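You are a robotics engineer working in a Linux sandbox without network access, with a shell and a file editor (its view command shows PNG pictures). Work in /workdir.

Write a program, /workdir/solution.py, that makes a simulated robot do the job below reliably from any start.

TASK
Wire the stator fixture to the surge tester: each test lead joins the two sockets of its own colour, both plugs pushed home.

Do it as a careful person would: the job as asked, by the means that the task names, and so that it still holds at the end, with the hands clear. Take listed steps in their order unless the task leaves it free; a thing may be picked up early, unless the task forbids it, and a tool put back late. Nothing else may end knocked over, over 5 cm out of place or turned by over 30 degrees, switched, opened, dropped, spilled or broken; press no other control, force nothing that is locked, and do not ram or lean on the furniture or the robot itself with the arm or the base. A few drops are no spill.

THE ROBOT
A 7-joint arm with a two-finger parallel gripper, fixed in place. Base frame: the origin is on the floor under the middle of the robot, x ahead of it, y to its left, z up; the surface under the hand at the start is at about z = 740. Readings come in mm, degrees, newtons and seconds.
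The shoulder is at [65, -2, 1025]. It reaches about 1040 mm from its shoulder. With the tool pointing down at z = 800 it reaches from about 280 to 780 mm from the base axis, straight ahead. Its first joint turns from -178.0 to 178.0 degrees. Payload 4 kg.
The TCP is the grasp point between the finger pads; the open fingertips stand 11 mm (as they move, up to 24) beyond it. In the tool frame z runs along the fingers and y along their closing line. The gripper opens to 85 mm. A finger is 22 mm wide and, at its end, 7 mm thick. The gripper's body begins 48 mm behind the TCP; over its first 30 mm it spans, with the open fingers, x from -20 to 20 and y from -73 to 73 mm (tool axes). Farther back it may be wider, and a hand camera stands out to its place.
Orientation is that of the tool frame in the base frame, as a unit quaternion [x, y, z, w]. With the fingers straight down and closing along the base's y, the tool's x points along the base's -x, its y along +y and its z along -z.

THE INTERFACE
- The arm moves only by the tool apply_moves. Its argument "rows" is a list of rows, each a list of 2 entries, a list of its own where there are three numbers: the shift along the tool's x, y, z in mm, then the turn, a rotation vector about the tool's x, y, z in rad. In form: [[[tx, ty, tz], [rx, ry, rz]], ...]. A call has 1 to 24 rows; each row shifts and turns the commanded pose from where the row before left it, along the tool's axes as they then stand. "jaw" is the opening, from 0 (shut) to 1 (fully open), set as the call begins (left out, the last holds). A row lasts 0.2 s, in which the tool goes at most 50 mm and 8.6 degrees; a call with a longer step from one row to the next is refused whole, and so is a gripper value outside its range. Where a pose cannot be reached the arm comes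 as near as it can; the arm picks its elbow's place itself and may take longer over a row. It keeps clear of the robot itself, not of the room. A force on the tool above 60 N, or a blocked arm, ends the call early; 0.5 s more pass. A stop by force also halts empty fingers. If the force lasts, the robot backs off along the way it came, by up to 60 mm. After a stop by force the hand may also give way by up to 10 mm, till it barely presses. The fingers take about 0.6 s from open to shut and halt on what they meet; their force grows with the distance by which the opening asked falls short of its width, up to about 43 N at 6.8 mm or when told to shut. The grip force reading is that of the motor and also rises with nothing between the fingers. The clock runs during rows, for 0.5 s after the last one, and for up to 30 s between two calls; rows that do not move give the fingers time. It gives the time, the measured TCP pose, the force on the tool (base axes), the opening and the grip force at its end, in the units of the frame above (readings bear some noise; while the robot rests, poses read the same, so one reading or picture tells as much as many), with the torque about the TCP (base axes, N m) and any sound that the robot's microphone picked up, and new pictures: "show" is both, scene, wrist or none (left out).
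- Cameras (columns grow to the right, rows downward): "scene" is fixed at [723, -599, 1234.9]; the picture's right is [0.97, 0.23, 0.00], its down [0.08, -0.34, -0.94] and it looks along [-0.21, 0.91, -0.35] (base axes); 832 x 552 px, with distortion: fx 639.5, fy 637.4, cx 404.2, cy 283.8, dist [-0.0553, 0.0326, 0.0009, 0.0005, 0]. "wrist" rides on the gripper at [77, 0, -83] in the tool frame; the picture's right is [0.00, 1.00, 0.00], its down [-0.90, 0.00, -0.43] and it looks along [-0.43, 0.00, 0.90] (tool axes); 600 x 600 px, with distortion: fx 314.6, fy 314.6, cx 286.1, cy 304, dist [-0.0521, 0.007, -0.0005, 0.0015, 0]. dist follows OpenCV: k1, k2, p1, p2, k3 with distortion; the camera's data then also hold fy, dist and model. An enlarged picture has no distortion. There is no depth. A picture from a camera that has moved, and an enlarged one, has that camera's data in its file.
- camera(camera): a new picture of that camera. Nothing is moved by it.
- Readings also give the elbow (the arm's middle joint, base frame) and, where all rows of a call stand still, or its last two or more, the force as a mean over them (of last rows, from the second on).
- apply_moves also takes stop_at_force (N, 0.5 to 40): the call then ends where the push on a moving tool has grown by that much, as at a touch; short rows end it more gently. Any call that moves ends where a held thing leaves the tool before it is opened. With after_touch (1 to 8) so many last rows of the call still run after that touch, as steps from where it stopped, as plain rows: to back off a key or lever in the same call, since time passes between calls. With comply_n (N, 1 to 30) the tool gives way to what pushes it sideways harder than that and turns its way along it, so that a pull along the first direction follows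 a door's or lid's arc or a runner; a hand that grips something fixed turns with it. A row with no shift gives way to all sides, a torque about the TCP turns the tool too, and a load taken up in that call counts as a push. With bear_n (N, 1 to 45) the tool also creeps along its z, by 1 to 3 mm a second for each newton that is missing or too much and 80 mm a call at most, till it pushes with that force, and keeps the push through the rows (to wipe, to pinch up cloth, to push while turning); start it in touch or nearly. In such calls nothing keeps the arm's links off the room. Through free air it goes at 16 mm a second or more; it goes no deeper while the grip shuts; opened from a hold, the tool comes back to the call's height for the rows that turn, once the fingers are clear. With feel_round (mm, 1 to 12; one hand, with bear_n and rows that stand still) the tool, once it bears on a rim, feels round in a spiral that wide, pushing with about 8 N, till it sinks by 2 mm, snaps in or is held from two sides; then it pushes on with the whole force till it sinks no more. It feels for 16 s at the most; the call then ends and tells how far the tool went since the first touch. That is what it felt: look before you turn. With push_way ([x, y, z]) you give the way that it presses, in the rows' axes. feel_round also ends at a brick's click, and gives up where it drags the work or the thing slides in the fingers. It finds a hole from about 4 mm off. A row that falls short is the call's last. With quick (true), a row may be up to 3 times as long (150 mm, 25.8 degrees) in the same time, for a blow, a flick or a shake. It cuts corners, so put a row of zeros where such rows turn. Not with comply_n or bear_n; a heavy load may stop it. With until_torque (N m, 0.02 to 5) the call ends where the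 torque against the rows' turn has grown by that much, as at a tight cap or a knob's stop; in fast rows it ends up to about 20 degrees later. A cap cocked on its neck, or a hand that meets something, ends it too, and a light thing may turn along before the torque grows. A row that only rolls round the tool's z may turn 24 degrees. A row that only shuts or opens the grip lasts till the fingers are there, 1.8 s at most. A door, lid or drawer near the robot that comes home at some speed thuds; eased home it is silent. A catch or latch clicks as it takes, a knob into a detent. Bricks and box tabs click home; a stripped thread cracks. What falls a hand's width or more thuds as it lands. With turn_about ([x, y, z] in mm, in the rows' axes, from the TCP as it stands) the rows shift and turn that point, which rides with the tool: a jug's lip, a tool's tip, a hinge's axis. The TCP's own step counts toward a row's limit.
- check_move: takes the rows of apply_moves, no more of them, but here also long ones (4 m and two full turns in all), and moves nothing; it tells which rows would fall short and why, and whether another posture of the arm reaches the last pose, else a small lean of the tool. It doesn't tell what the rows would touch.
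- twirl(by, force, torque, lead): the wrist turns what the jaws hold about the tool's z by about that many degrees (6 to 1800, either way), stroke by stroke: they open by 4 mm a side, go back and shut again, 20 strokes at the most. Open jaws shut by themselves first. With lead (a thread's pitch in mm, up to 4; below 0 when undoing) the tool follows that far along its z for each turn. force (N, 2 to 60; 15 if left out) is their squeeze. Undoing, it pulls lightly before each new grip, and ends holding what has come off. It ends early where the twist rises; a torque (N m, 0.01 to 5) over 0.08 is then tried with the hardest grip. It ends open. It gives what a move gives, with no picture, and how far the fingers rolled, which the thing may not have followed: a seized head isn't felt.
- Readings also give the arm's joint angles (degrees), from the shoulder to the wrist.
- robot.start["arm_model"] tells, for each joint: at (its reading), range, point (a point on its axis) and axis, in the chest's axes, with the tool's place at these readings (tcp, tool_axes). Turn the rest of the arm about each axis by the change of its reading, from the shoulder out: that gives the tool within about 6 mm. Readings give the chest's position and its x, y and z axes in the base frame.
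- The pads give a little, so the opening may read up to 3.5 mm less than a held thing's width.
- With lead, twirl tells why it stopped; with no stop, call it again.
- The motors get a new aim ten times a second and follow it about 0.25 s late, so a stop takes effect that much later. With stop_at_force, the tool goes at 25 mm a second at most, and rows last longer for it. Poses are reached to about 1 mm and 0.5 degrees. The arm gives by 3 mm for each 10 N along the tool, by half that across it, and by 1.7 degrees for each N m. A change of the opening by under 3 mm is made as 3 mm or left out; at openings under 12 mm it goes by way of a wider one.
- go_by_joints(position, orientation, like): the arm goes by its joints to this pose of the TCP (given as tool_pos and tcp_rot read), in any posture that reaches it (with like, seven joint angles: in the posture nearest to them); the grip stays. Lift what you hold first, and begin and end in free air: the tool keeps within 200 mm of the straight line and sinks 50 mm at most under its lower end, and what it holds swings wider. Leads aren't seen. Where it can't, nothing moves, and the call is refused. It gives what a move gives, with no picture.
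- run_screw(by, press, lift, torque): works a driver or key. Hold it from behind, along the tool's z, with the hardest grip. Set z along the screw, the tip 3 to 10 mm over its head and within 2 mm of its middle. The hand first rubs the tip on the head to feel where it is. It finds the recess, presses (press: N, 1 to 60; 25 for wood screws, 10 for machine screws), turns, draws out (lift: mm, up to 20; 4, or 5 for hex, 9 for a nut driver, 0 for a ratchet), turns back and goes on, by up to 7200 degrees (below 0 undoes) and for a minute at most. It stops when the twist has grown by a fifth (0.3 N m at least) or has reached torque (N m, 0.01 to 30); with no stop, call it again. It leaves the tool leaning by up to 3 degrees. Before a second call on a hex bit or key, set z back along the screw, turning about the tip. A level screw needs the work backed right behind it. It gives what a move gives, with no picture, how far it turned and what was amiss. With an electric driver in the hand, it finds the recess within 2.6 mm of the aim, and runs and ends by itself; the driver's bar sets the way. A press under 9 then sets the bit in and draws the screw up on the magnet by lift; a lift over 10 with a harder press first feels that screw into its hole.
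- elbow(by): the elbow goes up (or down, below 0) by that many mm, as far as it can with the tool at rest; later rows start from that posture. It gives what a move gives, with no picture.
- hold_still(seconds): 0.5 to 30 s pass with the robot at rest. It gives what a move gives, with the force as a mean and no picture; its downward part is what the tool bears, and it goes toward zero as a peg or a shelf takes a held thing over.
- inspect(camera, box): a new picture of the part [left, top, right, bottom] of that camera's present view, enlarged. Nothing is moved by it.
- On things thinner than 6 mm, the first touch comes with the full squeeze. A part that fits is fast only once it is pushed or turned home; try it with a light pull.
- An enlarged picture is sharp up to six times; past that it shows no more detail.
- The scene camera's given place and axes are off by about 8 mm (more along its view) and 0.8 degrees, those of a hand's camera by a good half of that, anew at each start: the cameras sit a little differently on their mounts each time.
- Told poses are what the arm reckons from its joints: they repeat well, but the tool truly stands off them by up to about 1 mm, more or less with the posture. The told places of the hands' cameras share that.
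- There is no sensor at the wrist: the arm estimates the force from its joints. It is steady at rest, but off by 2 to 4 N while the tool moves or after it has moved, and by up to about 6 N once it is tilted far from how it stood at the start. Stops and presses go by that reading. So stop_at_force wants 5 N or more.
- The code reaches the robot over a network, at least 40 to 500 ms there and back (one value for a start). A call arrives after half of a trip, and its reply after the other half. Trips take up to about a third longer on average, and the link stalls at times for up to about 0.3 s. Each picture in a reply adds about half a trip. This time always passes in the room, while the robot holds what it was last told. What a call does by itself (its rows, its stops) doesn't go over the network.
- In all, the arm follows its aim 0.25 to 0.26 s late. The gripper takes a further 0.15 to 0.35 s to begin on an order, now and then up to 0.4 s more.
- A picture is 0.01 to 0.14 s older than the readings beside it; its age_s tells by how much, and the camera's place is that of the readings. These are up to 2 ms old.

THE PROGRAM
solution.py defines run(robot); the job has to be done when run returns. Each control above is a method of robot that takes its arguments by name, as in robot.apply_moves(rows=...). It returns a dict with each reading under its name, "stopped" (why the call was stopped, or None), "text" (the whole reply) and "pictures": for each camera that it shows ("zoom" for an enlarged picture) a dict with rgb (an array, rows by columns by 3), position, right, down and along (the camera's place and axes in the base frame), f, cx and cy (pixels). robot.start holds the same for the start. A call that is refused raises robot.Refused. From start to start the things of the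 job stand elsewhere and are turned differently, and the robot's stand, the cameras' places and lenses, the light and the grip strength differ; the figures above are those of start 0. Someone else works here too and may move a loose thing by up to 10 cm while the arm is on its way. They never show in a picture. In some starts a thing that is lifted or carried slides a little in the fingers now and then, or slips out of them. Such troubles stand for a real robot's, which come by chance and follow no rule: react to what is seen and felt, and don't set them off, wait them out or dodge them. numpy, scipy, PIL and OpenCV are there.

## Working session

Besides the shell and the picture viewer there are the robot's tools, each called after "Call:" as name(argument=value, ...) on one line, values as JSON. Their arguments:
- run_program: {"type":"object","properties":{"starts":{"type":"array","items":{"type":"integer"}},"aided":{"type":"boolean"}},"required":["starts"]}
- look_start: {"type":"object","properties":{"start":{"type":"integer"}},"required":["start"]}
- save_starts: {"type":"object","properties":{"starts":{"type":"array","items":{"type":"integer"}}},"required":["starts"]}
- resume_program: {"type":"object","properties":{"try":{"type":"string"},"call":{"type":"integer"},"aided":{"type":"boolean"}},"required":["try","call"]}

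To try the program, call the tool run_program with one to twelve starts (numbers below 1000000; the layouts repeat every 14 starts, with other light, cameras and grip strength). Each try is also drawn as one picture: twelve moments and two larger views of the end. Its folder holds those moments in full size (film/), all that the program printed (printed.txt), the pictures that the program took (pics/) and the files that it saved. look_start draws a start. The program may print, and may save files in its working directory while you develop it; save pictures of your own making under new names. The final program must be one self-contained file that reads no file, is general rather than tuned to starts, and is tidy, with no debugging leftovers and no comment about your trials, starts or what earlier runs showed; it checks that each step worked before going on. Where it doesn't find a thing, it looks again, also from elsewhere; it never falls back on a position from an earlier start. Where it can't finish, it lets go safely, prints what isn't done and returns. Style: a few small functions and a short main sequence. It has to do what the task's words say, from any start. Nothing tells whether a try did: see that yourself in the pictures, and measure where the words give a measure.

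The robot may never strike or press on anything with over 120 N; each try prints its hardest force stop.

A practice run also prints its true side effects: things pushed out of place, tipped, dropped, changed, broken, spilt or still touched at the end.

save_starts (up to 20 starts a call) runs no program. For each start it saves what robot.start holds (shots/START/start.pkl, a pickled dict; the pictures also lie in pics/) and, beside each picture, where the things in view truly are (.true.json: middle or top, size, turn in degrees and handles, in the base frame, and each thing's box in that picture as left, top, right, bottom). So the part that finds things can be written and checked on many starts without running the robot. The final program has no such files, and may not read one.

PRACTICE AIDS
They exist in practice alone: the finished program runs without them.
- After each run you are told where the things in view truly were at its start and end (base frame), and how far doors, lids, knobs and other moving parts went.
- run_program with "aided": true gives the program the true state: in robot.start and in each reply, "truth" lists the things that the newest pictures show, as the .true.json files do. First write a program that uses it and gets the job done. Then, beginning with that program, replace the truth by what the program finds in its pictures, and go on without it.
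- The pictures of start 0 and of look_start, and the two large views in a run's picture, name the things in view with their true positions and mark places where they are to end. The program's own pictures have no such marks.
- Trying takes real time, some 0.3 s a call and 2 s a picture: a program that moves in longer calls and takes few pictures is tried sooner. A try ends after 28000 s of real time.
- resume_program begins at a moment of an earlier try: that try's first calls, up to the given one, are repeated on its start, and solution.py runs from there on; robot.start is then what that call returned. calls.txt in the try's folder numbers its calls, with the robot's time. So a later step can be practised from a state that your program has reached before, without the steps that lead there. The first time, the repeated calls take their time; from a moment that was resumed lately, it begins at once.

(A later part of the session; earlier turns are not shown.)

View /workdir/v/sc0.png

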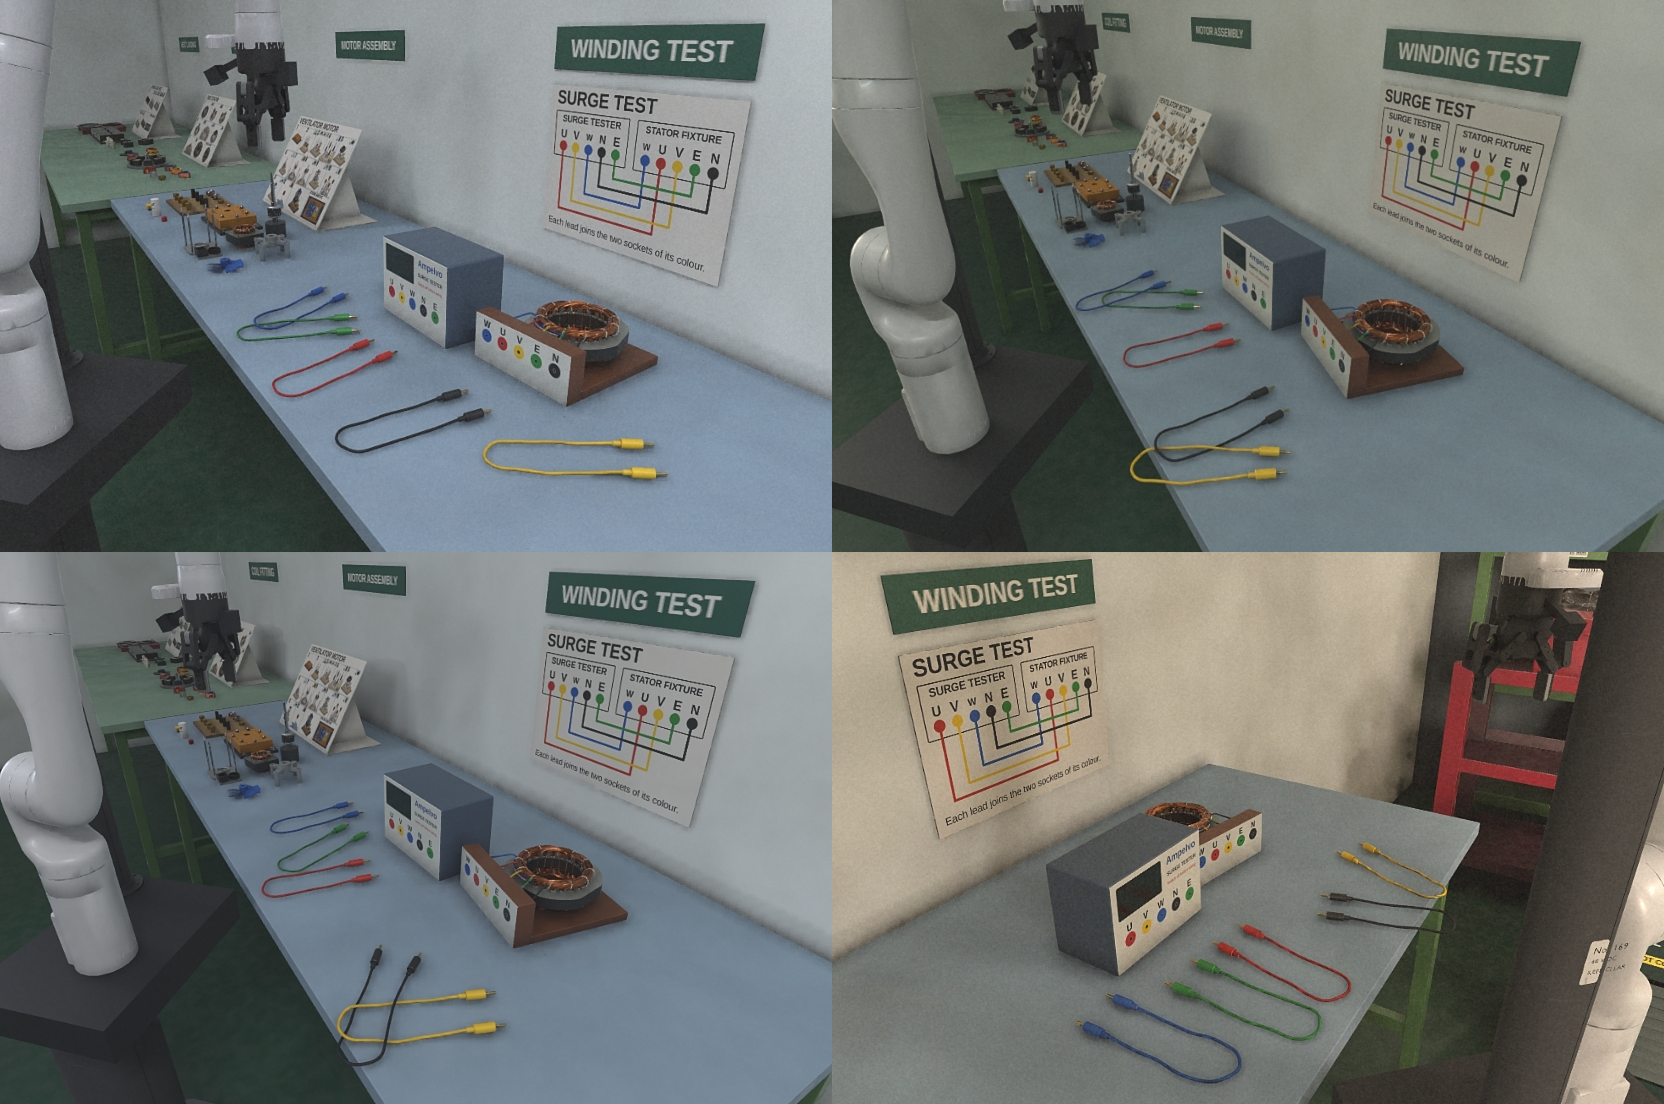

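View /workdir/v/sc4.png

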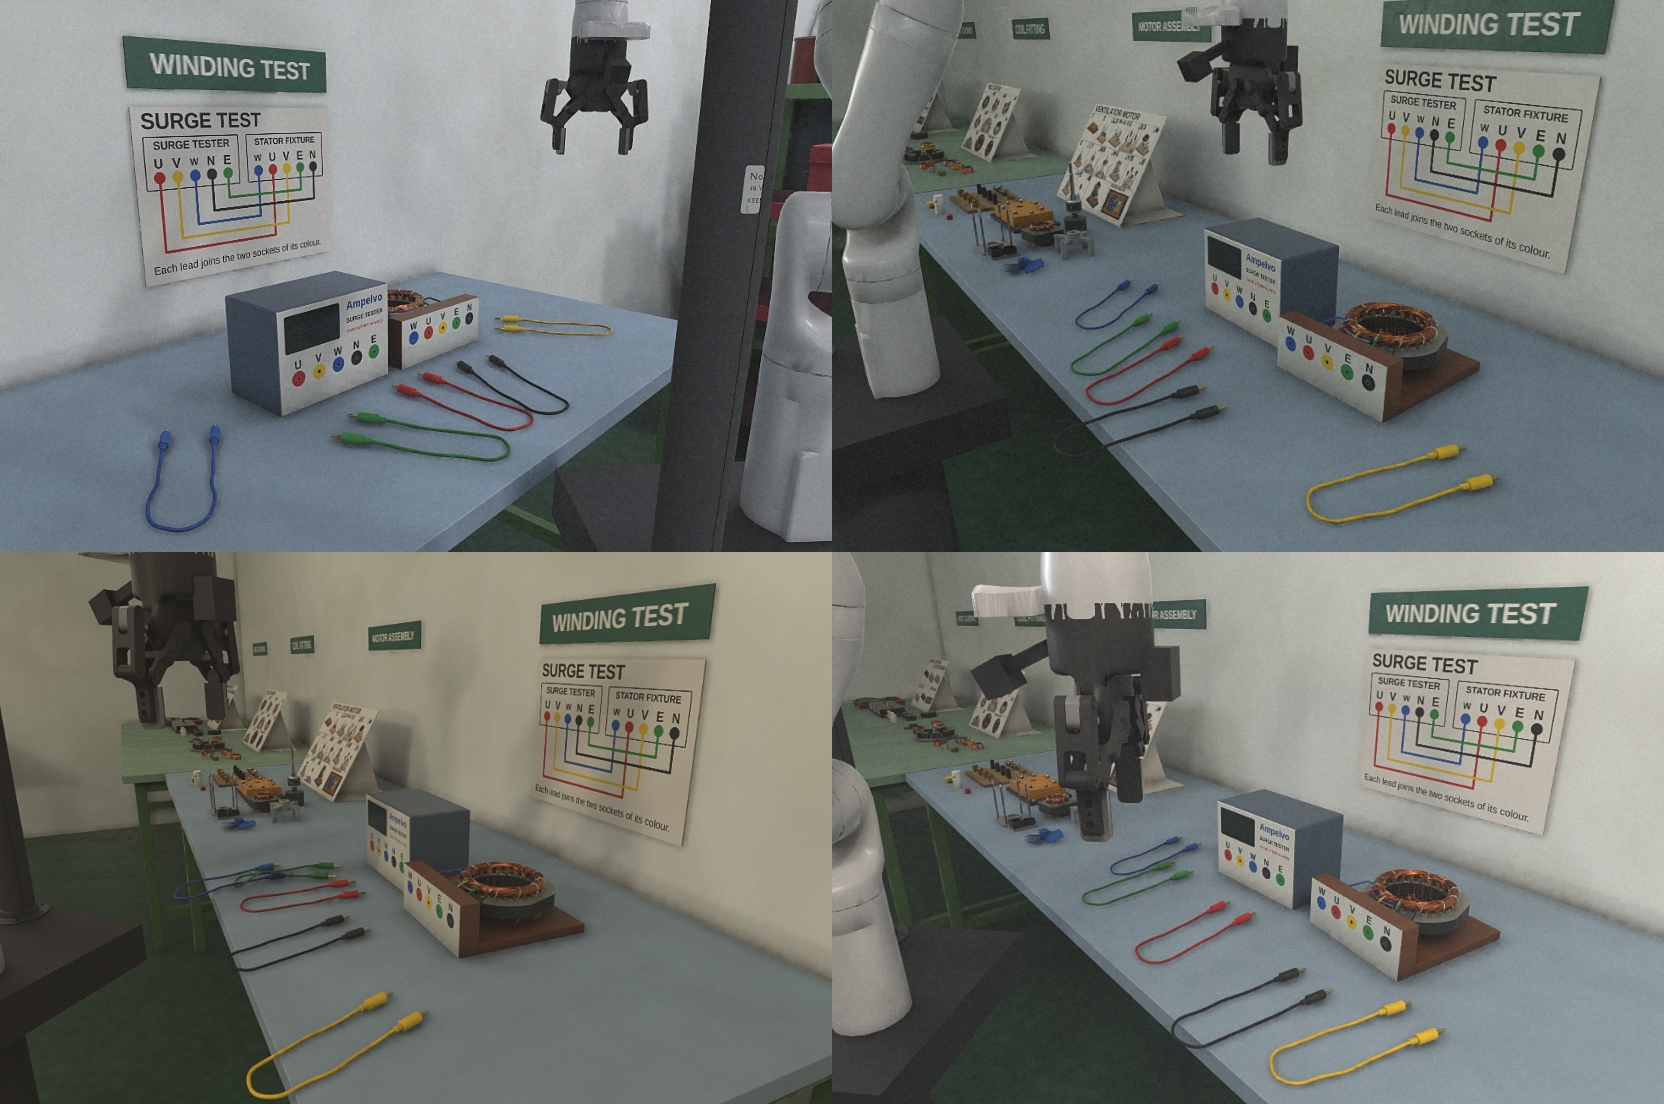

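View /workdir/v/sc8.png

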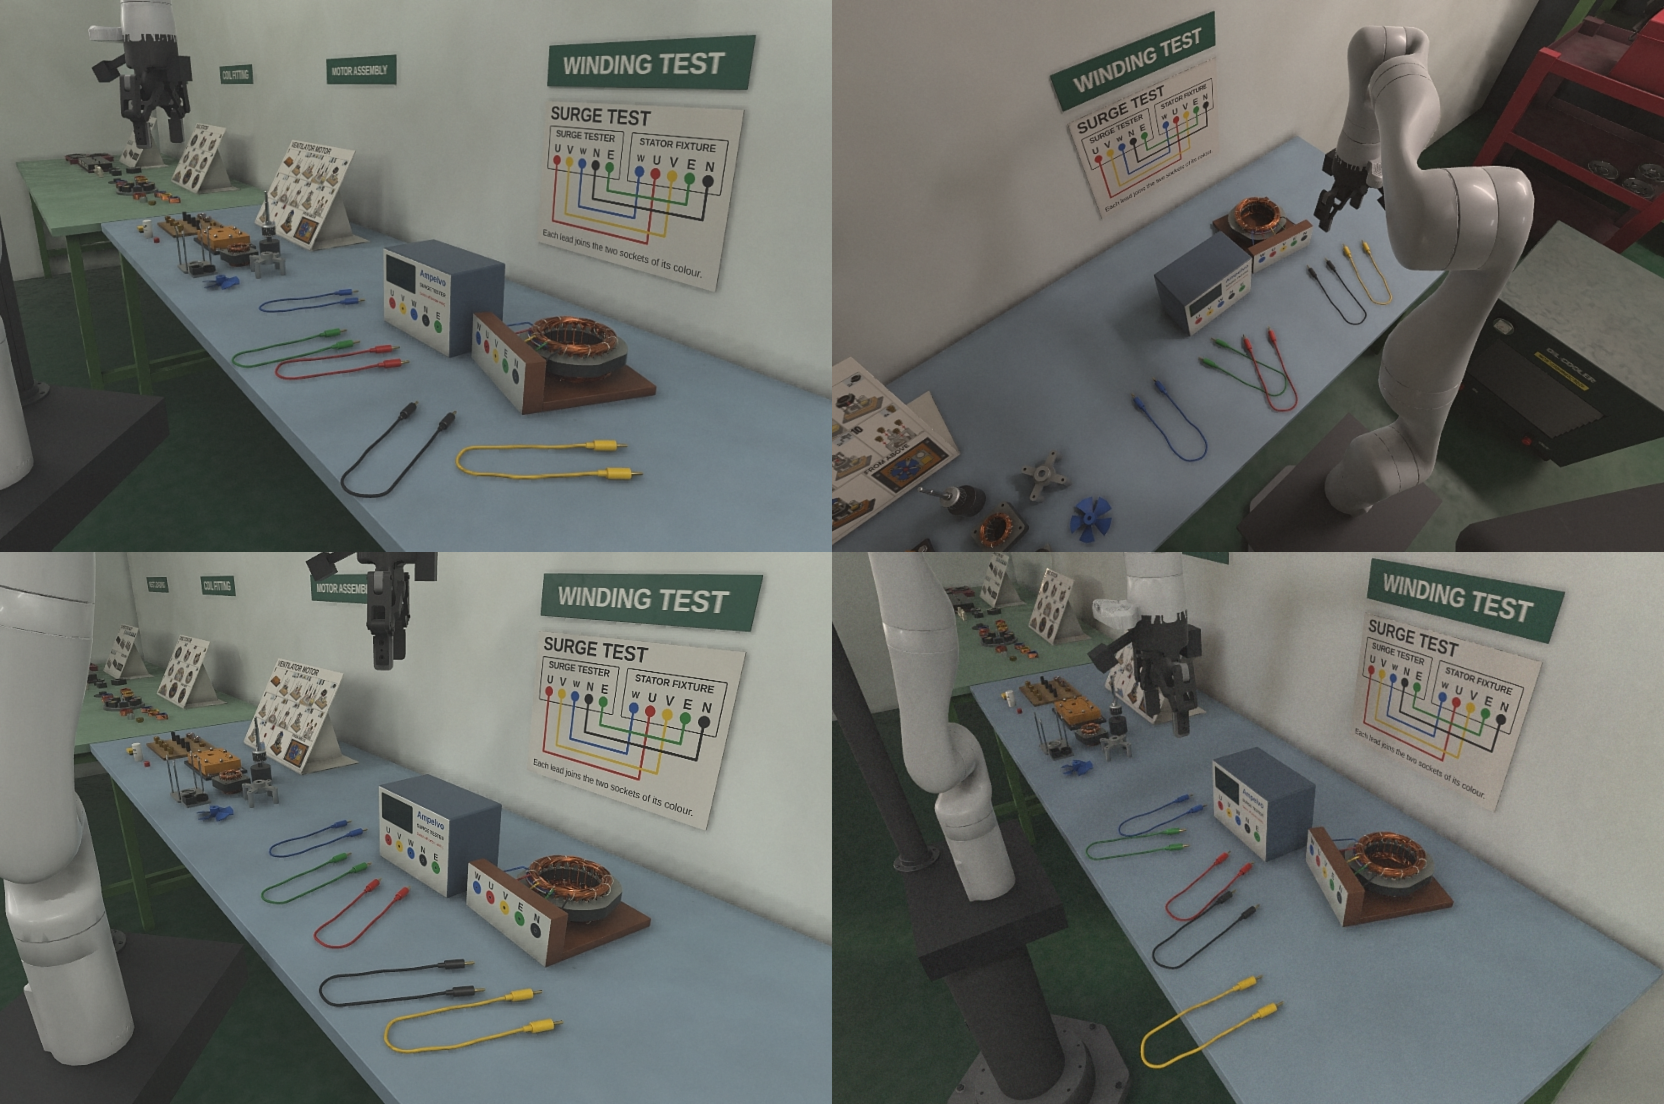

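View /workdir/v/wr.png

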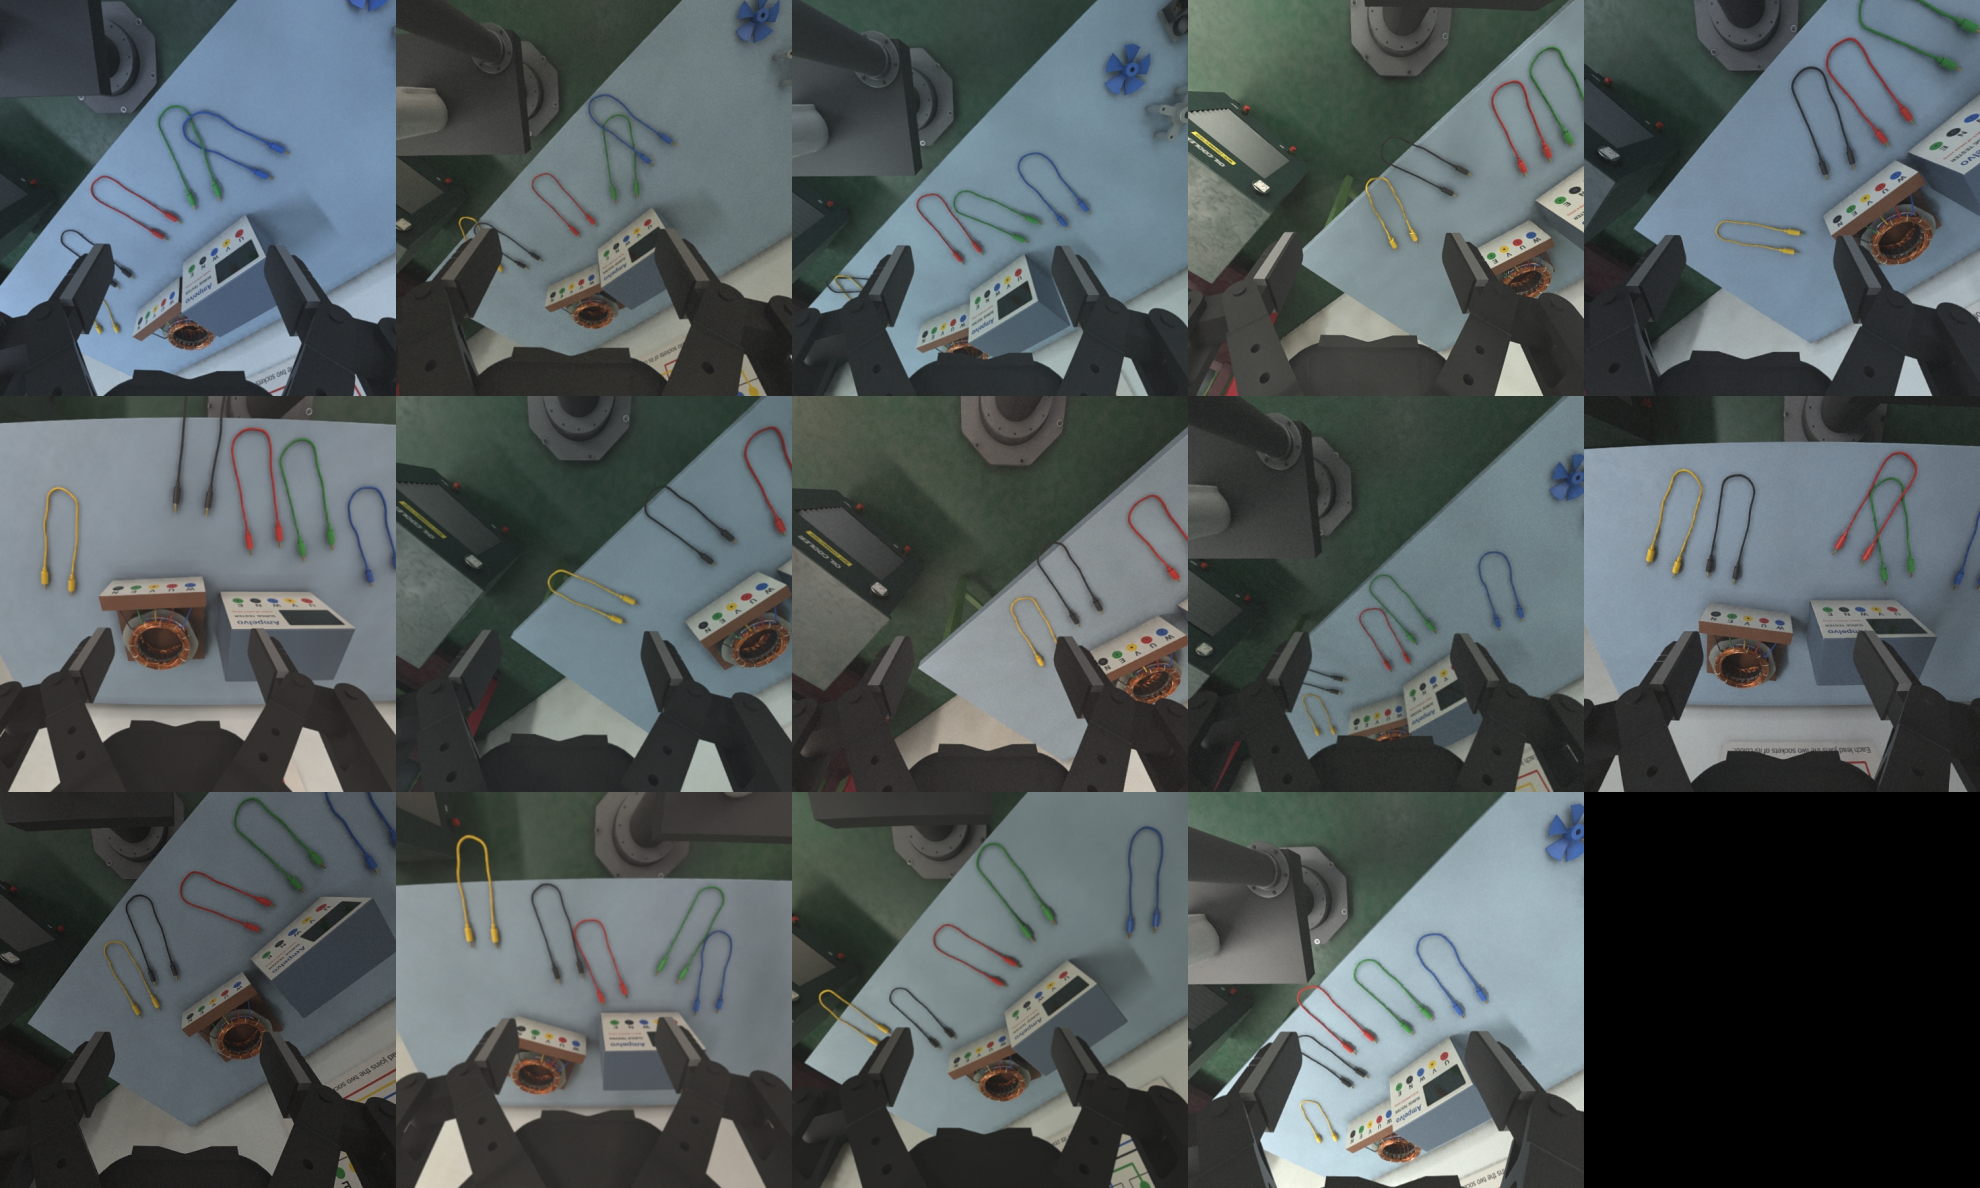

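```bash
cd /workdir && python3 -c "
import json,pickle,numpy as np
for i in range(14):
    d=pickle.load(open(f'shots/{i}/start.pkl','rb'))
    th={}
    for c in ('scene','wrist'):
        for t in json.load(open(f'shots/{i}/pics/000_{c}.true.json'))['things']:
            th[(t['name'],tuple(t.get('centre',[])))]=t
    print('---',i,d['tool_pos'],d['tcp_rot'],d['joint angles'],d['chest position'], 'cam',d['pictures']['scene']['position'],d['pictures']['scene']['f'],d['pictures']['wrist']['f'],d['pictures']['wrist']['cx'],d['pictures']['wrist']['cy'],d['pictures']['wrist']['dist'],d['pictures']['wrist']['model'],d['pictures']['wrist']['rgb'].shape)
    for k,t in th.items():
        if 'lead' in k[0]: continue
        print('   ',t['name'],t.get('centre'),t.get('yaw'),t.get('size'),t.get('foot_top_z'), round(np.hypot(*t['centre'][:2])))
"
```

```text
--- 0 [255.5, 382.1, 1084.7] [0.0, 1.0, 0.0, 0.0] [63.0, 16.1, 0.4, 80.2, -0.1, 83.6, 117.4] [0.1, -0.0, 1024.9] cam [ 723.  -599.  1234.9] 639.5 314.6 286.1 304.0 [-0.0521  0.007  -0.0005  0.0015  0.    ] radial (600, 600, 3)
    blue test plug [260.0, 560.0, 746.0] -23.0 [13.0, 13.0, 54.0] [739.0, 754.0] 617
    blue test plug [315.0, 536.0, 746.0] -23.0 [13.0, 13.0, 54.0] [739.0, 754.0] 622
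    green test plug [354.0, 443.0, 747.0] -68.0 [13.0, 13.0, 54.0] [739.0, 754.0] 567
    green test plug [376.0, 388.0, 746.0] -68.0 [13.0, 13.0, 54.0] [740.0, 753.0] 540
    red test plug [421.0, 344.0, 746.0] -34.0 [13.0, 13.0, 54.0] [740.0, 753.0] 544
    red test plug [470.0, 310.0, 746.0] -34.0 [13.0, 13.0, 54.0] [740.0, 753.0] 563
    black test plug [598.0, 215.0, 746.0] -50.0 [13.0, 13.0, 54.0] [740.0, 753.0] 635
    black test plug [637.0, 169.0, 746.0] -50.0 [13.0, 13.0, 54.0] [740.0, 753.0] 659
    yellow test plug [845.0, 145.0, 746.0] -82.0 [13.0, 13.0, 54.0] [740.0, 753.0] 857
    yellow test plug [853.0, 85.0, 746.0] -82.0 [13.0, 13.0, 54.0] [740.0, 753.0] 857
    surge tester [529.0, 482.0, 815.0] -45.0 [210.0, 120.0, 150.0] [740.0, 890.0] 716
--- 1 [113.6, 359.0, 1166.5] [-0.001, 1.0, 0.0, 0.001] [83.2, 6.8, 2.2, 77.1, -0.2, 96.1, 99.1] [0.0, -0.0, 1024.8] cam [ 642.3 -459.7 1310.5] 549.1 314.6 286.1 304.0 [-0.0521  0.007  -0.0005  0.0015  0.    ] radial (600, 600, 3)
    blue test plug [125.0, 557.0, 746.0] -30.0 [13.0, 13.0, 54.0] [739.0, 753.0] 571
    blue test plug [174.0, 513.0, 746.0] -36.0 [13.0, 13.0, 54.0] [739.0, 754.0] 542
    green test plug [254.0, 498.0, 746.0] -80.0 [13.0, 13.0, 54.0] [740.0, 753.0] 559
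    green test plug [269.0, 440.0, 746.0] -75.0 [13.0, 13.0, 54.0] [740.0, 753.0] 516
    red test plug [348.0, 381.0, 746.0] -51.0 [13.0, 13.0, 54.0] [740.0, 753.0] 516
    red test plug [386.0, 335.0, 746.0] -51.0 [13.0, 13.0, 54.0] [740.0, 753.0] 511
    black test plug [481.0, 212.0, 746.0] -41.0 [13.0, 13.0, 54.0] [739.0, 753.0] 526
    black test plug [517.0, 163.0, 746.0] -37.0 [13.0, 13.0, 54.0] [739.0, 754.0] 542
    yellow test plug [527.0, 89.0, 747.0] -78.0 [13.0, 13.0, 54.0] [739.0, 754.0] 534
    yellow test plug [531.0, 47.0, 746.0] -68.0 [13.0, 13.0, 54.0] [740.0, 753.0] 533
--- 2 [102.8, 362.0, 1091.1] [0.0, 1.0, 0.0, 0.0] [81.3, 7.3, -2.0, 90.4, 0.2, 82.4, 96.7] [0.0, 0.1, 1025.0] cam [ 671.9 -522.1 1305.5] 540.8 314.6 286.1 304.0 [-0.0521  0.007  -0.0005  0.0015  0.    ] radial (600, 600, 3)
    blue test plug [238.0, 605.0, 746.0] -47.0 [13.0, 13.0, 54.0] [740.0, 753.0] 650
    blue test plug [279.0, 561.0, 746.0] -47.0 [13.0, 13.0, 54.0] [740.0, 753.0] 627
    green test plug [273.0, 488.0, 746.0] -26.0 [13.0, 13.0, 54.0] [740.0, 753.0] 559
    green test plug [327.0, 462.0, 746.0] -26.0 [13.0, 13.0, 54.0] [740.0, 753.0] 566
    red test plug [357.0, 354.0, 746.0] -58.0 [13.0, 13.0, 54.0] [740.0, 753.0] 503
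    red test plug [389.0, 303.0, 746.0] -58.0 [13.0, 13.0, 54.0] [740.0, 753.0] 493
    black test plug [472.0, 95.0, 746.0] 2.0 [13.0, 13.0, 54.0] [739.0, 753.0] 481
    black test plug [532.0, 93.0, 747.0] -9.0 [13.0, 13.0, 54.0] [739.0, 755.0] 540
    yellow test plug [631.0, 50.0, 746.0] -69.0 [13.0, 13.0, 54.0] [740.0, 753.0] 633
    yellow test plug [650.0, -6.0, 746.0] -67.0 [13.0, 13.0, 54.0] [740.0, 753.0] 650
--- 3 [413.5, -107.8, 1115.7] [0.0, 1.0, 0.0, 0.0] [13.1, 7.9, 35.9, 86.4, -4.6, 87.2, -157.2] [0.0, 0.0, 1024.8] cam [-330.4  440.9 1315.8] 644.1 314.6 286.1 304.0 [-0.0521  0.007  -0.0005  0.0015  0.    ] radial (600, 600, 3)
    blue test plug [310.0, 483.0, 746.0] -42.0 [13.0, 13.0, 54.0] [740.0, 753.0] 574
    blue test plug [355.0, 442.0, 746.0] -42.0 [13.0, 13.0, 54.0] [740.0, 753.0] 567
    green test plug [362.0, 362.0, 746.0] -45.0 [13.0, 13.0, 54.0] [740.0, 753.0] 512
    green test plug [404.0, 319.0, 746.0] -45.0 [13.0, 13.0, 54.0] [740.0, 753.0] 515
    red test plug [438.0, 282.0, 746.0] -53.0 [13.0, 13.0, 54.0] [740.0, 753.0] 521
    red test plug [474.0, 234.0, 746.0] -53.0 [13.0, 13.0, 54.0] [740.0, 753.0] 529
    black test plug [482.0, 94.0, 746.0] -26.0 [13.0, 13.0, 54.0] [740.0, 753.0] 491
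    black test plug [536.0, 68.0, 746.0] -26.0 [13.0, 13.0, 54.0] [739.0, 754.0] 540
    yellow test plug [667.0, -5.0, 746.0] -65.0 [13.0, 13.0, 54.0] [740.0, 753.0] 667
    yellow test plug [692.0, -59.0, 746.0] -65.0 [13.0, 13.0, 54.0] [740.0, 753.0] 695
--- 4 [435.1, 110.1, 1092.9] [0.001, 1.0, 0.001, 0.002] [-30.1, 22.1, -67.7, 84.5, 20.5, 86.8, 142.7] [0.1, -0.0, 1024.9] cam [-506.1  421.6 1134.4] 656.1 314.6 286.1 304.0 [-0.0521  0.007  -0.0005  0.0015  0.    ] radial (600, 600, 3)
    blue test plug [241.0, 684.0, 746.0] -79.0 [13.0, 13.0, 54.0] [740.0, 753.0] 725
    blue test plug [253.0, 625.0, 746.0] -79.0 [13.0, 13.0, 54.0] [740.0, 753.0] 674
    green test plug [235.0, 454.0, 746.0] -18.0 [13.0, 13.0, 54.0] [740.0, 753.0] 511
    green test plug [292.0, 435.0, 746.0] -18.0 [13.0, 13.0, 54.0] [740.0, 753.0] 524
    red test plug [380.0, 379.0, 746.0] -43.0 [13.0, 13.0, 54.0] [740.0, 753.0] 537
    red test plug [425.0, 338.0, 746.0] -43.0 [13.0, 13.0, 54.0] [740.0, 753.0] 543
    black test plug [468.0, 282.0, 746.0] -67.0 [13.0, 13.0, 54.0] [740.0, 753.0] 546
    black test plug [492.0, 227.0, 746.0] -67.0 [13.0, 13.0, 54.0] [740.0, 753.0] 542
    yellow test plug [653.0, 172.0, 746.0] -11.0 [13.0, 13.0, 54.0] [740.0, 753.0] 675
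    yellow test plug [712.0, 161.0, 746.0] -11.0 [13.0, 13.0, 54.0] [740.0, 753.0] 730
    stator fixture [619.0, 385.0, 781.0] -46.0 [200.0, 220.0, 82.0] [740.0, 822.0] 729
--- 5 [445.6, -311.0, 1072.8] [0.0, 1.0, 0.0, 0.0] [-25.8, 26.1, 22.5, 69.0, -9.7, 86.6, -133.3] [0.2, 0.0, 1024.7] cam [ -53.5 -956.  1204.9] 664.5 314.6 286.1 304.0 [-0.0521  0.007  -0.0005  0.0015  0.    ] radial (600, 600, 3)
    blue test plug [485.0, 147.0, 746.0] -57.0 [13.0, 13.0, 54.0] [740.0, 753.0] 507
    blue test plug [517.0, 96.0, 746.0] -57.0 [13.0, 13.0, 54.0] [740.0, 753.0] 526
    green test plug [435.0, -19.0, 746.0] -66.0 [13.0, 13.0, 54.0] [740.0, 753.0] 435
    green test plug [459.0, -74.0, 746.0] -66.0 [13.0, 13.0, 54.0] [740.0, 753.0] 465
    red test plug [430.0, -127.0, 746.0] -74.0 [13.0, 13.0, 54.0] [740.0, 753.0] 448
    red test plug [446.0, -185.0, 746.0] -74.0 [13.0, 13.0, 54.0] [740.0, 753.0] 483
    black test plug [370.0, -270.0, 746.0] -97.0 [13.0, 13.0, 54.0] [740.0, 753.0] 458
    black test plug [363.0, -329.0, 746.0] -97.0 [13.0, 13.0, 54.0] [740.0, 753.0] 490
    yellow test plug [540.0, -567.0, 746.0] -107.0 [13.0, 13.0, 54.0] [740.0, 753.0] 783
    yellow test plug [523.0, -624.0, 746.0] -107.0 [13.0, 13.0, 54.0] [740.0, 753.0] 814
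    stator fixture [634.0, -369.0, 781.0] -87.0 [200.0, 220.0, 82.0] [740.0, 822.0] 734
--- 6 [459.3, 19.0, 1097.8] [0.0, 1.0, 0.0, 0.0] [-41.4, 23.1, -66.1, 82.0, 21.0, 88.3, 156.4] [0.1, 0.2, 1024.7] cam [ 854.1 -470.  1137.8] 602.8 314.6 286.1 304.0 [-0.0521  0.007  -0.0005  0.0015  0.    ] radial (600, 600, 3)
    blue test plug [208.0, 514.0, 746.0] -39.0 [13.0, 13.0, 54.0] [739.0, 753.0] 554
    blue test plug [256.0, 477.0, 747.0] -40.0 [13.0, 13.0, 54.0] [739.0, 754.0] 541
    green test plug [316.0, 563.0, 746.0] -73.0 [13.0, 13.0, 54.0] [739.0, 754.0] 646
    green test plug [334.0, 506.0, 746.0] -73.0 [13.0, 13.0, 54.0] [739.0, 753.0] 606
    red test plug [388.0, 483.0, 746.0] -47.0 [13.0, 13.0, 54.0] [740.0, 753.0] 620
    red test plug [429.0, 439.0, 746.0] -47.0 [13.0, 13.0, 54.0] [740.0, 753.0] 614
    black test plug [452.0, 331.0, 746.0] -32.0 [13.0, 13.0, 54.0] [740.0, 753.0] 560
    black test plug [503.0, 299.0, 746.0] -32.0 [13.0, 13.0, 54.0] [740.0, 753.0] 585
    yellow test plug [605.0, 136.0, 746.0] -25.0 [13.0, 13.0, 54.0] [740.0, 753.0] 620
    yellow test plug [659.0, 110.0, 746.0] -25.0 [13.0, 13.0, 54.0] [740.0, 753.0] 668
--- 7 [453.0, -137.5, 1077.1] [0.0, 1.0, 0.0, 0.0] [5.1, 15.4, 33.1, 84.7, -8.4, 82.3, -151.8] [-0.0, 0.1, 1024.8] cam [ 595.7 -572.5 1217.4] 585.7 314.6 286.1 304.0 [-0.0521  0.007  -0.0005  0.0015  0.    ] radial (600, 600, 3)
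    blue test plug [329.0, 627.0, 746.0] -36.0 [13.0, 13.0, 54.0] [740.0, 753.0] 708
    blue test plug [377.0, 592.0, 746.0] -36.0 [13.0, 13.0, 54.0] [740.0, 753.0] 702
    green test plug [339.0, 490.0, 746.0] -44.0 [13.0, 13.0, 54.0] [740.0, 753.0] 596
    green test plug [383.0, 448.0, 746.0] -44.0 [13.0, 13.0, 54.0] [740.0, 753.0] 589
    red test plug [470.0, 325.0, 746.0] -39.0 [13.0, 13.0, 54.0] [740.0, 753.0] 571
    red test plug [517.0, 288.0, 746.0] -39.0 [13.0, 13.0, 54.0] [740.0, 753.0] 592
    black test plug [595.0, 133.0, 746.0] -53.0 [13.0, 13.0, 54.0] [740.0, 753.0] 610
    black test plug [631.0, 85.0, 746.0] -53.0 [13.0, 13.0, 54.0] [740.0, 753.0] 637
    yellow test plug [730.0, 71.0, 746.0] -60.0 [13.0, 13.0, 54.0] [740.0, 753.0] 733
    yellow test plug [760.0, 19.0, 746.0] -60.0 [13.0, 13.0, 54.0] [740.0, 753.0] 760
--- 8 [118.8, 356.4, 1108.2] [0.0, 1.0, 0.0, 0.0] [79.8, 6.6, -0.7, 88.0, 0.1, 85.4, 99.5] [-0.1, 0.2, 1024.7] cam [ 671.9 -501.1 1183.7] 624.7 314.6 286.1 304.0 [-0.0521  0.007  -0.0005  0.0015  0.    ] radial (600, 600, 3)
    blue test plug [298.0, 722.0, 746.0] -62.0 [13.0, 13.0, 54.0] [740.0, 753.0] 781
    blue test plug [327.0, 669.0, 746.0] -62.0 [13.0, 13.0, 54.0] [740.0, 753.0] 745
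    green test plug [339.0, 496.0, 746.0] -51.0 [13.0, 13.0, 54.0] [740.0, 753.0] 601
    green test plug [377.0, 449.0, 746.0] -51.0 [13.0, 13.0, 54.0] [740.0, 753.0] 586
    red test plug [448.0, 443.0, 746.0] -63.0 [13.0, 13.0, 54.0] [740.0, 753.0] 630
    red test plug [475.0, 389.0, 746.0] -63.0 [13.0, 13.0, 54.0] [740.0, 753.0] 614
    black test plug [528.0, 244.0, 746.0] -17.0 [13.0, 13.0, 54.0] [740.0, 753.0] 582
    black test plug [586.0, 227.0, 746.0] -17.0 [13.0, 13.0, 54.0] [740.0, 753.0] 628
    yellow test plug [793.0, 203.0, 746.0] -80.0 [13.0, 13.0, 54.0] [740.0, 753.0] 819
    yellow test plug [803.0, 143.0, 746.0] -80.0 [13.0, 13.0, 54.0] [740.0, 753.0] 816
--- 9 [404.8, -270.3, 1103.3] [0.0, 1.0, 0.0, 0.0] [-23.4, 17.3, 21.5, 76.0, -6.3, 87.8, -135.7] [0.0, -0.0, 1024.8] cam [ 112.8  262.  1699. ] 426.5 314.6 286.1 304.0 [-0.0521  0.007  -0.0005  0.0015  0.    ] radial (600, 600, 3)
    blue test plug [501.0, 216.0, 746.0] -90.0 [13.0, 13.0, 54.0] [740.0, 753.0] 546
    blue test plug [501.0, 156.0, 746.0] -90.0 [13.0, 13.0, 54.0] [740.0, 753.0] 525
    green test plug [470.0, 32.0, 746.0] -70.0 [13.0, 13.0, 54.0] [740.0, 753.0] 471
    green test plug [490.0, -24.0, 746.0] -70.0 [13.0, 13.0, 54.0] [740.0, 753.0] 491
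    red test plug [444.0, -73.0, 747.0] -112.0 [13.0, 13.0, 54.0] [739.0, 754.0] 450
    red test plug [420.0, -135.0, 746.0] -115.0 [13.0, 13.0, 54.0] [739.0, 753.0] 441
    black test plug [487.0, -357.0, 746.0] -106.0 [13.0, 13.0, 54.0] [740.0, 753.0] 604
    black test plug [470.0, -414.0, 746.0] -107.0 [13.0, 13.0, 54.0] [740.0, 753.0] 626
    yellow test plug [471.0, -489.0, 746.0] -118.0 [13.0, 13.0, 54.0] [740.0, 753.0] 679
    yellow test plug [444.0, -542.0, 746.0] -118.0 [13.0, 13.0, 54.0] [740.0, 753.0] 701
    surge tester [615.0, -83.0, 815.0] -90.0 [210.0, 120.0, 150.0] [740.0, 890.0] 621
--- 10 [387.2, 248.0, 1165.0] [0.0, 1.0, 0.0, 0.0] [33.1, 13.7, -5.4, 68.8, 1.3, 97.4, 141.9] [0.0, 0.1, 1024.7] cam [ 516.3 -483.2 1262.2] 584.5 314.6 286.1 304.0 [-0.0521  0.007  -0.0005  0.0015  0.    ] radial (600, 600, 3)
    blue test plug [195.0, 683.0, 746.0] -42.0 [13.0, 13.0, 54.0] [740.0, 753.0] 710
    blue test plug [240.0, 642.0, 746.0] -42.0 [13.0, 13.0, 54.0] [740.0, 753.0] 685
    green test plug [236.0, 520.0, 746.0] -37.0 [13.0, 13.0, 54.0] [740.0, 753.0] 571
    green test plug [284.0, 484.0, 746.0] -37.0 [13.0, 13.0, 54.0] [740.0, 753.0] 561
    red test plug [321.0, 421.0, 746.0] -20.0 [13.0, 13.0, 54.0] [740.0, 753.0] 529
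    red test plug [378.0, 401.0, 746.0] -20.0 [13.0, 13.0, 54.0] [740.0, 753.0] 551
    black test plug [485.0, 212.0, 746.0] -74.0 [13.0, 13.0, 54.0] [740.0, 753.0] 529
    black test plug [501.0, 154.0, 746.0] -74.0 [13.0, 13.0, 54.0] [740.0, 753.0] 524
    yellow test plug [578.0, 158.0, 746.0] -68.0 [13.0, 13.0, 54.0] [740.0, 753.0] 599
    yellow test plug [600.0, 103.0, 746.0] -68.0 [13.0, 13.0, 54.0] [740.0, 753.0] 609
    surge tester [423.0, 518.0, 815.0] -45.0 [210.0, 120.0, 150.0] [740.0, 890.0] 669
--- 11 [343.7, -273.7, 1121.0] [0.0, 1.0, 0.0, 0.0] [-39.7, 10.8, 5.7, 80.6, -1.1, 88.7, -134.7] [-0.0, -0.0, 1024.8] cam [  46.7 -924.6 1422.6] 532.1 314.6 286.1 304.0 [-0.0521  0.007  -0.0005  0.0015  0.    ] radial (600, 600, 3)
    blue test plug [532.0, 74.0, 746.0] -86.0 [13.0, 13.0, 54.0] [740.0, 753.0] 537
    blue test plug [537.0, 14.0, 746.0] -86.0 [13.0, 13.0, 54.0] [740.0, 753.0] 537
    green test plug [447.0, -40.0, 746.0] -111.0 [13.0, 13.0, 54.0] [740.0, 753.0] 449
    green test plug [426.0, -96.0, 746.0] -111.0 [13.0, 13.0, 54.0] [740.0, 753.0] 437
    red test plug [487.0, -180.0, 746.0] -69.0 [13.0, 13.0, 54.0] [740.0, 753.0] 519
    red test plug [509.0, -236.0, 746.0] -69.0 [13.0, 13.0, 54.0] [740.0, 753.0] 561
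    black test plug [429.0, -287.0, 746.0] -77.0 [13.0, 13.0, 54.0] [740.0, 753.0] 516
    black test plug [443.0, -345.0, 746.0] -77.0 [13.0, 13.0, 54.0] [740.0, 753.0] 561
    yellow test plug [352.0, -478.0, 746.0] -93.0 [13.0, 13.0, 54.0] [740.0, 753.0] 594
    yellow test plug [349.0, -537.0, 746.0] -93.0 [13.0, 13.0, 54.0] [740.0, 753.0] 640
    surge tester [615.0, -133.0, 815.0] -90.0 [210.0, 120.0, 150.0] [740.0, 890.0] 629
--- 12 [385.3, 197.2, 1140.0] [0.0, 1.0, 0.0, 0.0] [21.0, 9.6, -12.4, 78.9, 2.1, 91.7, 146.8] [-0.1, 0.2, 1024.8] cam [ 749.7 -620.  1228.5] 510.4 314.6 286.1 304.0 [-0.0521  0.007  -0.0005  0.0015  0.    ] radial (600, 600, 3)
    blue test plug [354.0, 598.0, 746.0] -76.0 [13.0, 13.0, 54.0] [740.0, 753.0] 695
    blue test plug [369.0, 540.0, 746.0] -76.0 [13.0, 13.0, 54.0] [740.0, 753.0] 654
    green test plug [346.0, 348.0, 746.0] -50.0 [13.0, 13.0, 54.0] [740.0, 753.0] 491
    green test plug [384.0, 302.0, 746.0] -50.0 [13.0, 13.0, 54.0] [740.0, 753.0] 489
    red test plug [454.0, 271.0, 746.0] -30.0 [13.0, 13.0, 54.0] [740.0, 753.0] 529
    red test plug [506.0, 241.0, 746.0] -30.0 [13.0, 13.0, 54.0] [740.0, 753.0] 560
    black test plug [665.0, 108.0, 746.0] -53.0 [13.0, 13.0, 54.0] [740.0, 753.0] 674
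    black test plug [701.0, 61.0, 746.0] -53.0 [13.0, 13.0, 54.0] [740.0, 753.0] 704
    yellow test plug [651.0, -78.0, 746.0] -43.0 [13.0, 13.0, 54.0] [740.0, 753.0] 656
    yellow test plug [695.0, -118.0, 746.0] -43.0 [13.0, 13.0, 54.0] [739.0, 754.0] 705
    surge tester [564.0, 376.0, 815.0] -45.0 [210.0, 120.0, 150.0] [740.0, 890.0] 678
--- 13 [57.8, 371.7, 1088.3] [0.0, 1.0, 0.0, 0.0] [89.9, 8.3, -0.2, 89.6, 0.0, 82.1, 89.9] [-0.2, 0.2, 1024.6] cam [ 597.7 -579.2 1156.8] 679.7 314.6 286.1 304.0 [-0.0521  0.007  -0.0005  0.0015  0.    ] radial (600, 600, 3)
    blue test plug [193.0, 606.0, 746.0] -52.0 [13.0, 13.0, 54.0] [740.0, 753.0] 636
    blue test plug [230.0, 558.0, 746.0] -52.0 [13.0, 13.0, 54.0] [740.0, 753.0] 604
    green test plug [239.0, 485.0, 746.0] -47.0 [13.0, 13.0, 54.0] [740.0, 753.0] 541
    green test plug [280.0, 441.0, 746.0] -47.0 [13.0, 13.0, 54.0] [740.0, 753.0] 522
    red test plug [304.0, 352.0, 746.0] -48.0 [13.0, 13.0, 54.0] [740.0, 753.0] 465
    red test plug [340.0, 298.0, 746.0] -49.0 [13.0, 13.0, 54.0] [740.0, 753.0] 452
    black test plug [428.0, 326.0, 746.0] -40.0 [13.0, 13.0, 54.0] [740.0, 753.0] 538
    black test plug [467.0, 284.0, 746.0] -46.0 [13.0, 13.0, 54.0] [740.0, 753.0] 547
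    yellow test plug [730.0, 224.0, 746.0] -78.0 [13.0, 13.0, 54.0] [740.0, 753.0] 764
    yellow test plug [742.0, 165.0, 746.0] -78.0 [13.0, 13.0, 54.0] [740.0, 753.0] 760
```

Call:
look_start(start=9)

```text
time_s: 0.0
tool_pos: [404.8, -270.3, 1103.3]
tcp_rot: [0.0, 1.0, 0.0, 0.0]
contact_force: [0.0, 0.0, 0.0]
ft_torque: [0.0, 0.0, 0.0]
finger_gap: 85.1
grip_force: 0.1
joint angles: [-23.4, 17.3, 21.5, 76.0, -6.3, 87.8, -135.7]
elbow: [175.2, -55.9, 1426.0]
chest position: [0.0, -0.0, 1024.8]
chest axes: [[1.0, 0.0, 0.0], [0.0, 1.0, 0.0], [0.0, 0.0, 1.0]]
pictures: runs/002_start9/pics/000_scene.png, runs/002_start9/pics/000_wrist.png
```

View /workdir/runs/002_start9/pics/000_scene.png

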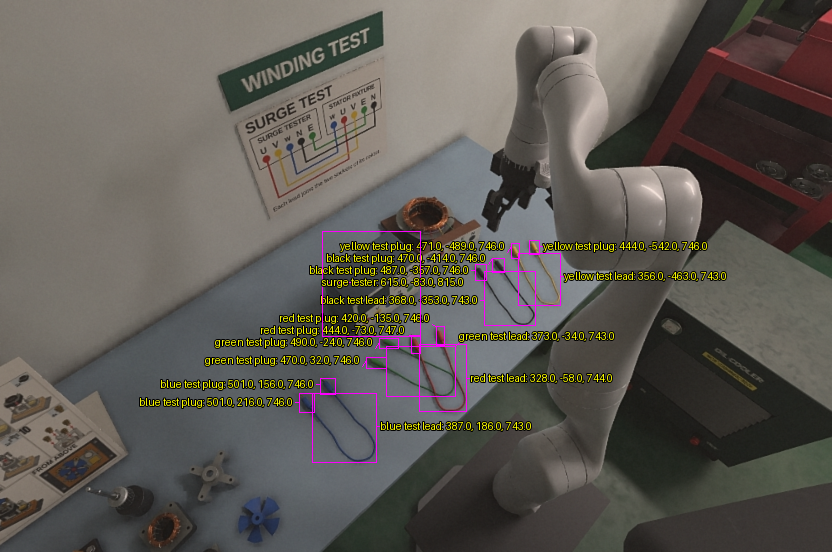

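```bash
cd /workdir && mkdir -p dev && cat > dev/base.py <<'EOF'
import numpy as np, cv2, pickle, time
from scipy.spatial.transform import Rotation as Rot

def tool_rot(yaw, tilt):
    """fingers down, leaning forward by tilt towards heading yaw; camera behind"""
    return Rot.from_euler('z', yaw, degrees=True) * Rot.from_euler('y', -tilt, degrees=True) * Rot.from_quat([0, 1, 0, 0])

class Arm:
    def __init__(s, robot):
        s.robot = robot; s.last = robot.start; s.n = 0
    @property
    def pos(s): return np.array(s.last['tool_pos'], float)
    @property
    def rot(s): return Rot.from_quat(s.last['tcp_rot'])
    def rows(s, p, r, step=40., turn=8.):
        p0, r0 = s.pos, s.rot
        rv = (r0.inv() * r).as_rotvec()
        n = int(max(1, np.ceil(np.linalg.norm(p - p0) / step), np.ceil(np.degrees(np.linalg.norm(rv)) / turn)))
        return [[(r0 * Rot.from_rotvec(rv * i / n)).inv().apply((p - p0) / n).tolist(), (rv / n).tolist()] for i in range(n)]
    def go(s, p, r=None, step=40., **kw):
        p = np.array(p, float); r = s.rot if r is None else r
        rows = s.rows(p, r, step)
        for i in range(0, len(rows), 24):
            t=time.time()
            s.last = s.robot.apply_moves(rows=rows[i:i + 24], **kw)
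            print('go', p.round(1), '->', s.pos, 'rot err', np.degrees((s.rot.inv()*r).magnitude()).round(2), s.last['contact_force'], s.last['stopped'], s.last['joint angles'], 'gap', s.last['finger_gap'], 't', s.last['time_s'], round(time.time()-t,1))
        return s.last
    def keep(s, name, pic):
        pic = dict(pic); pic['tool_pos'] = s.pos; pic['tcp_rot'] = s.last['tcp_rot']; pic['gap']=s.last['finger_gap']
        pickle.dump(pic, open(name + '.pkl', 'wb'))
        cv2.imwrite(name + '.png', pic['rgb'][..., ::-1])
        return pic
    def pic(s, name, cam='wrist'):
        t=time.time(); r = s.robot.camera(camera=cam); print('pic', round(time.time()-t,1))
        s.truth = r.get('truth')
        return s.keep(name, r['pictures'][cam])
    def zoom(s, name, box, cam='wrist'):
        t=time.time(); r = s.robot.inspect(camera=cam, box=[int(b) for b in box]); print('zoom', round(time.time()-t,1), r['text'], {k:(v if k!='rgb' else v.shape) for k,v in r['pictures']['zoom'].items()})
        return s.keep(name, r['pictures']['zoom'])

def project(pic, P):
    P = np.atleast_2d(P) - pic['position']
    c = np.stack([P @ pic['right'], P @ pic['down'], P @ pic['along']], -1)
    x, y = c[:, 0] / c[:, 2], c[:, 1] / c[:, 2]
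    k1, k2, p1, p2, k3 = pic.get('dist', np.zeros(5))
    r2 = x * x + y * y; g = 1 + k1 * r2 + k2 * r2**2 + k3 * r2**3
    xd = x * g + 2 * p1 * x * y + p2 * (r2 + 2 * x * x); yd = y * g + p1 * (r2 + 2 * y * y) + 2 * p2 * x * y
    return np.stack([pic['f'] * xd + pic['cx'], pic.get('fy', pic['f']) * yd + pic['cy']], -1)
EOF
cat dev/base.py > solution.py; cat >> solution.py <<'EOF'

def run(robot):
    a = Arm(robot)
    print(robot.start.get('truth'))
    sc = robot.start['pictures']['scene']
    # hand geometry
    for yaw in (14, 104-180):
        a.go([453,-137,1000], tool_rot(yaw, 0), jaw=1.0 if yaw==14 else 0.2)
        u,v = project(sc, a.pos+[0,0,90])[0]
        a.zoom(f'hand{yaw}', [u-170,max(0,v-190),u+170,max(0,v-190)+380], 'scene')
    a.go([400,300,1000], tool_rot(45, 0), jaw=1.0)
    a.pic('top')
    a.go([430,370,900], tool_rot(45, 25))
    a.pic('front')
    a.zoom('frontz', [150,150,450,450])
    a.go([500,300,830], tool_rot(45, 25))
    a.pic('front2')
    a.zoom('front2z', [200,200,400,400])
    a.go([470,325,850], tool_rot(51, 0))
    p=a.pic('plug')
    u,v=project(p,[470,325,746])[0]
    a.zoom('plugz', [u-50,v-50,u+50,v+50])
    print(a.last['text'])
EOF
```

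```text
(no output)
```

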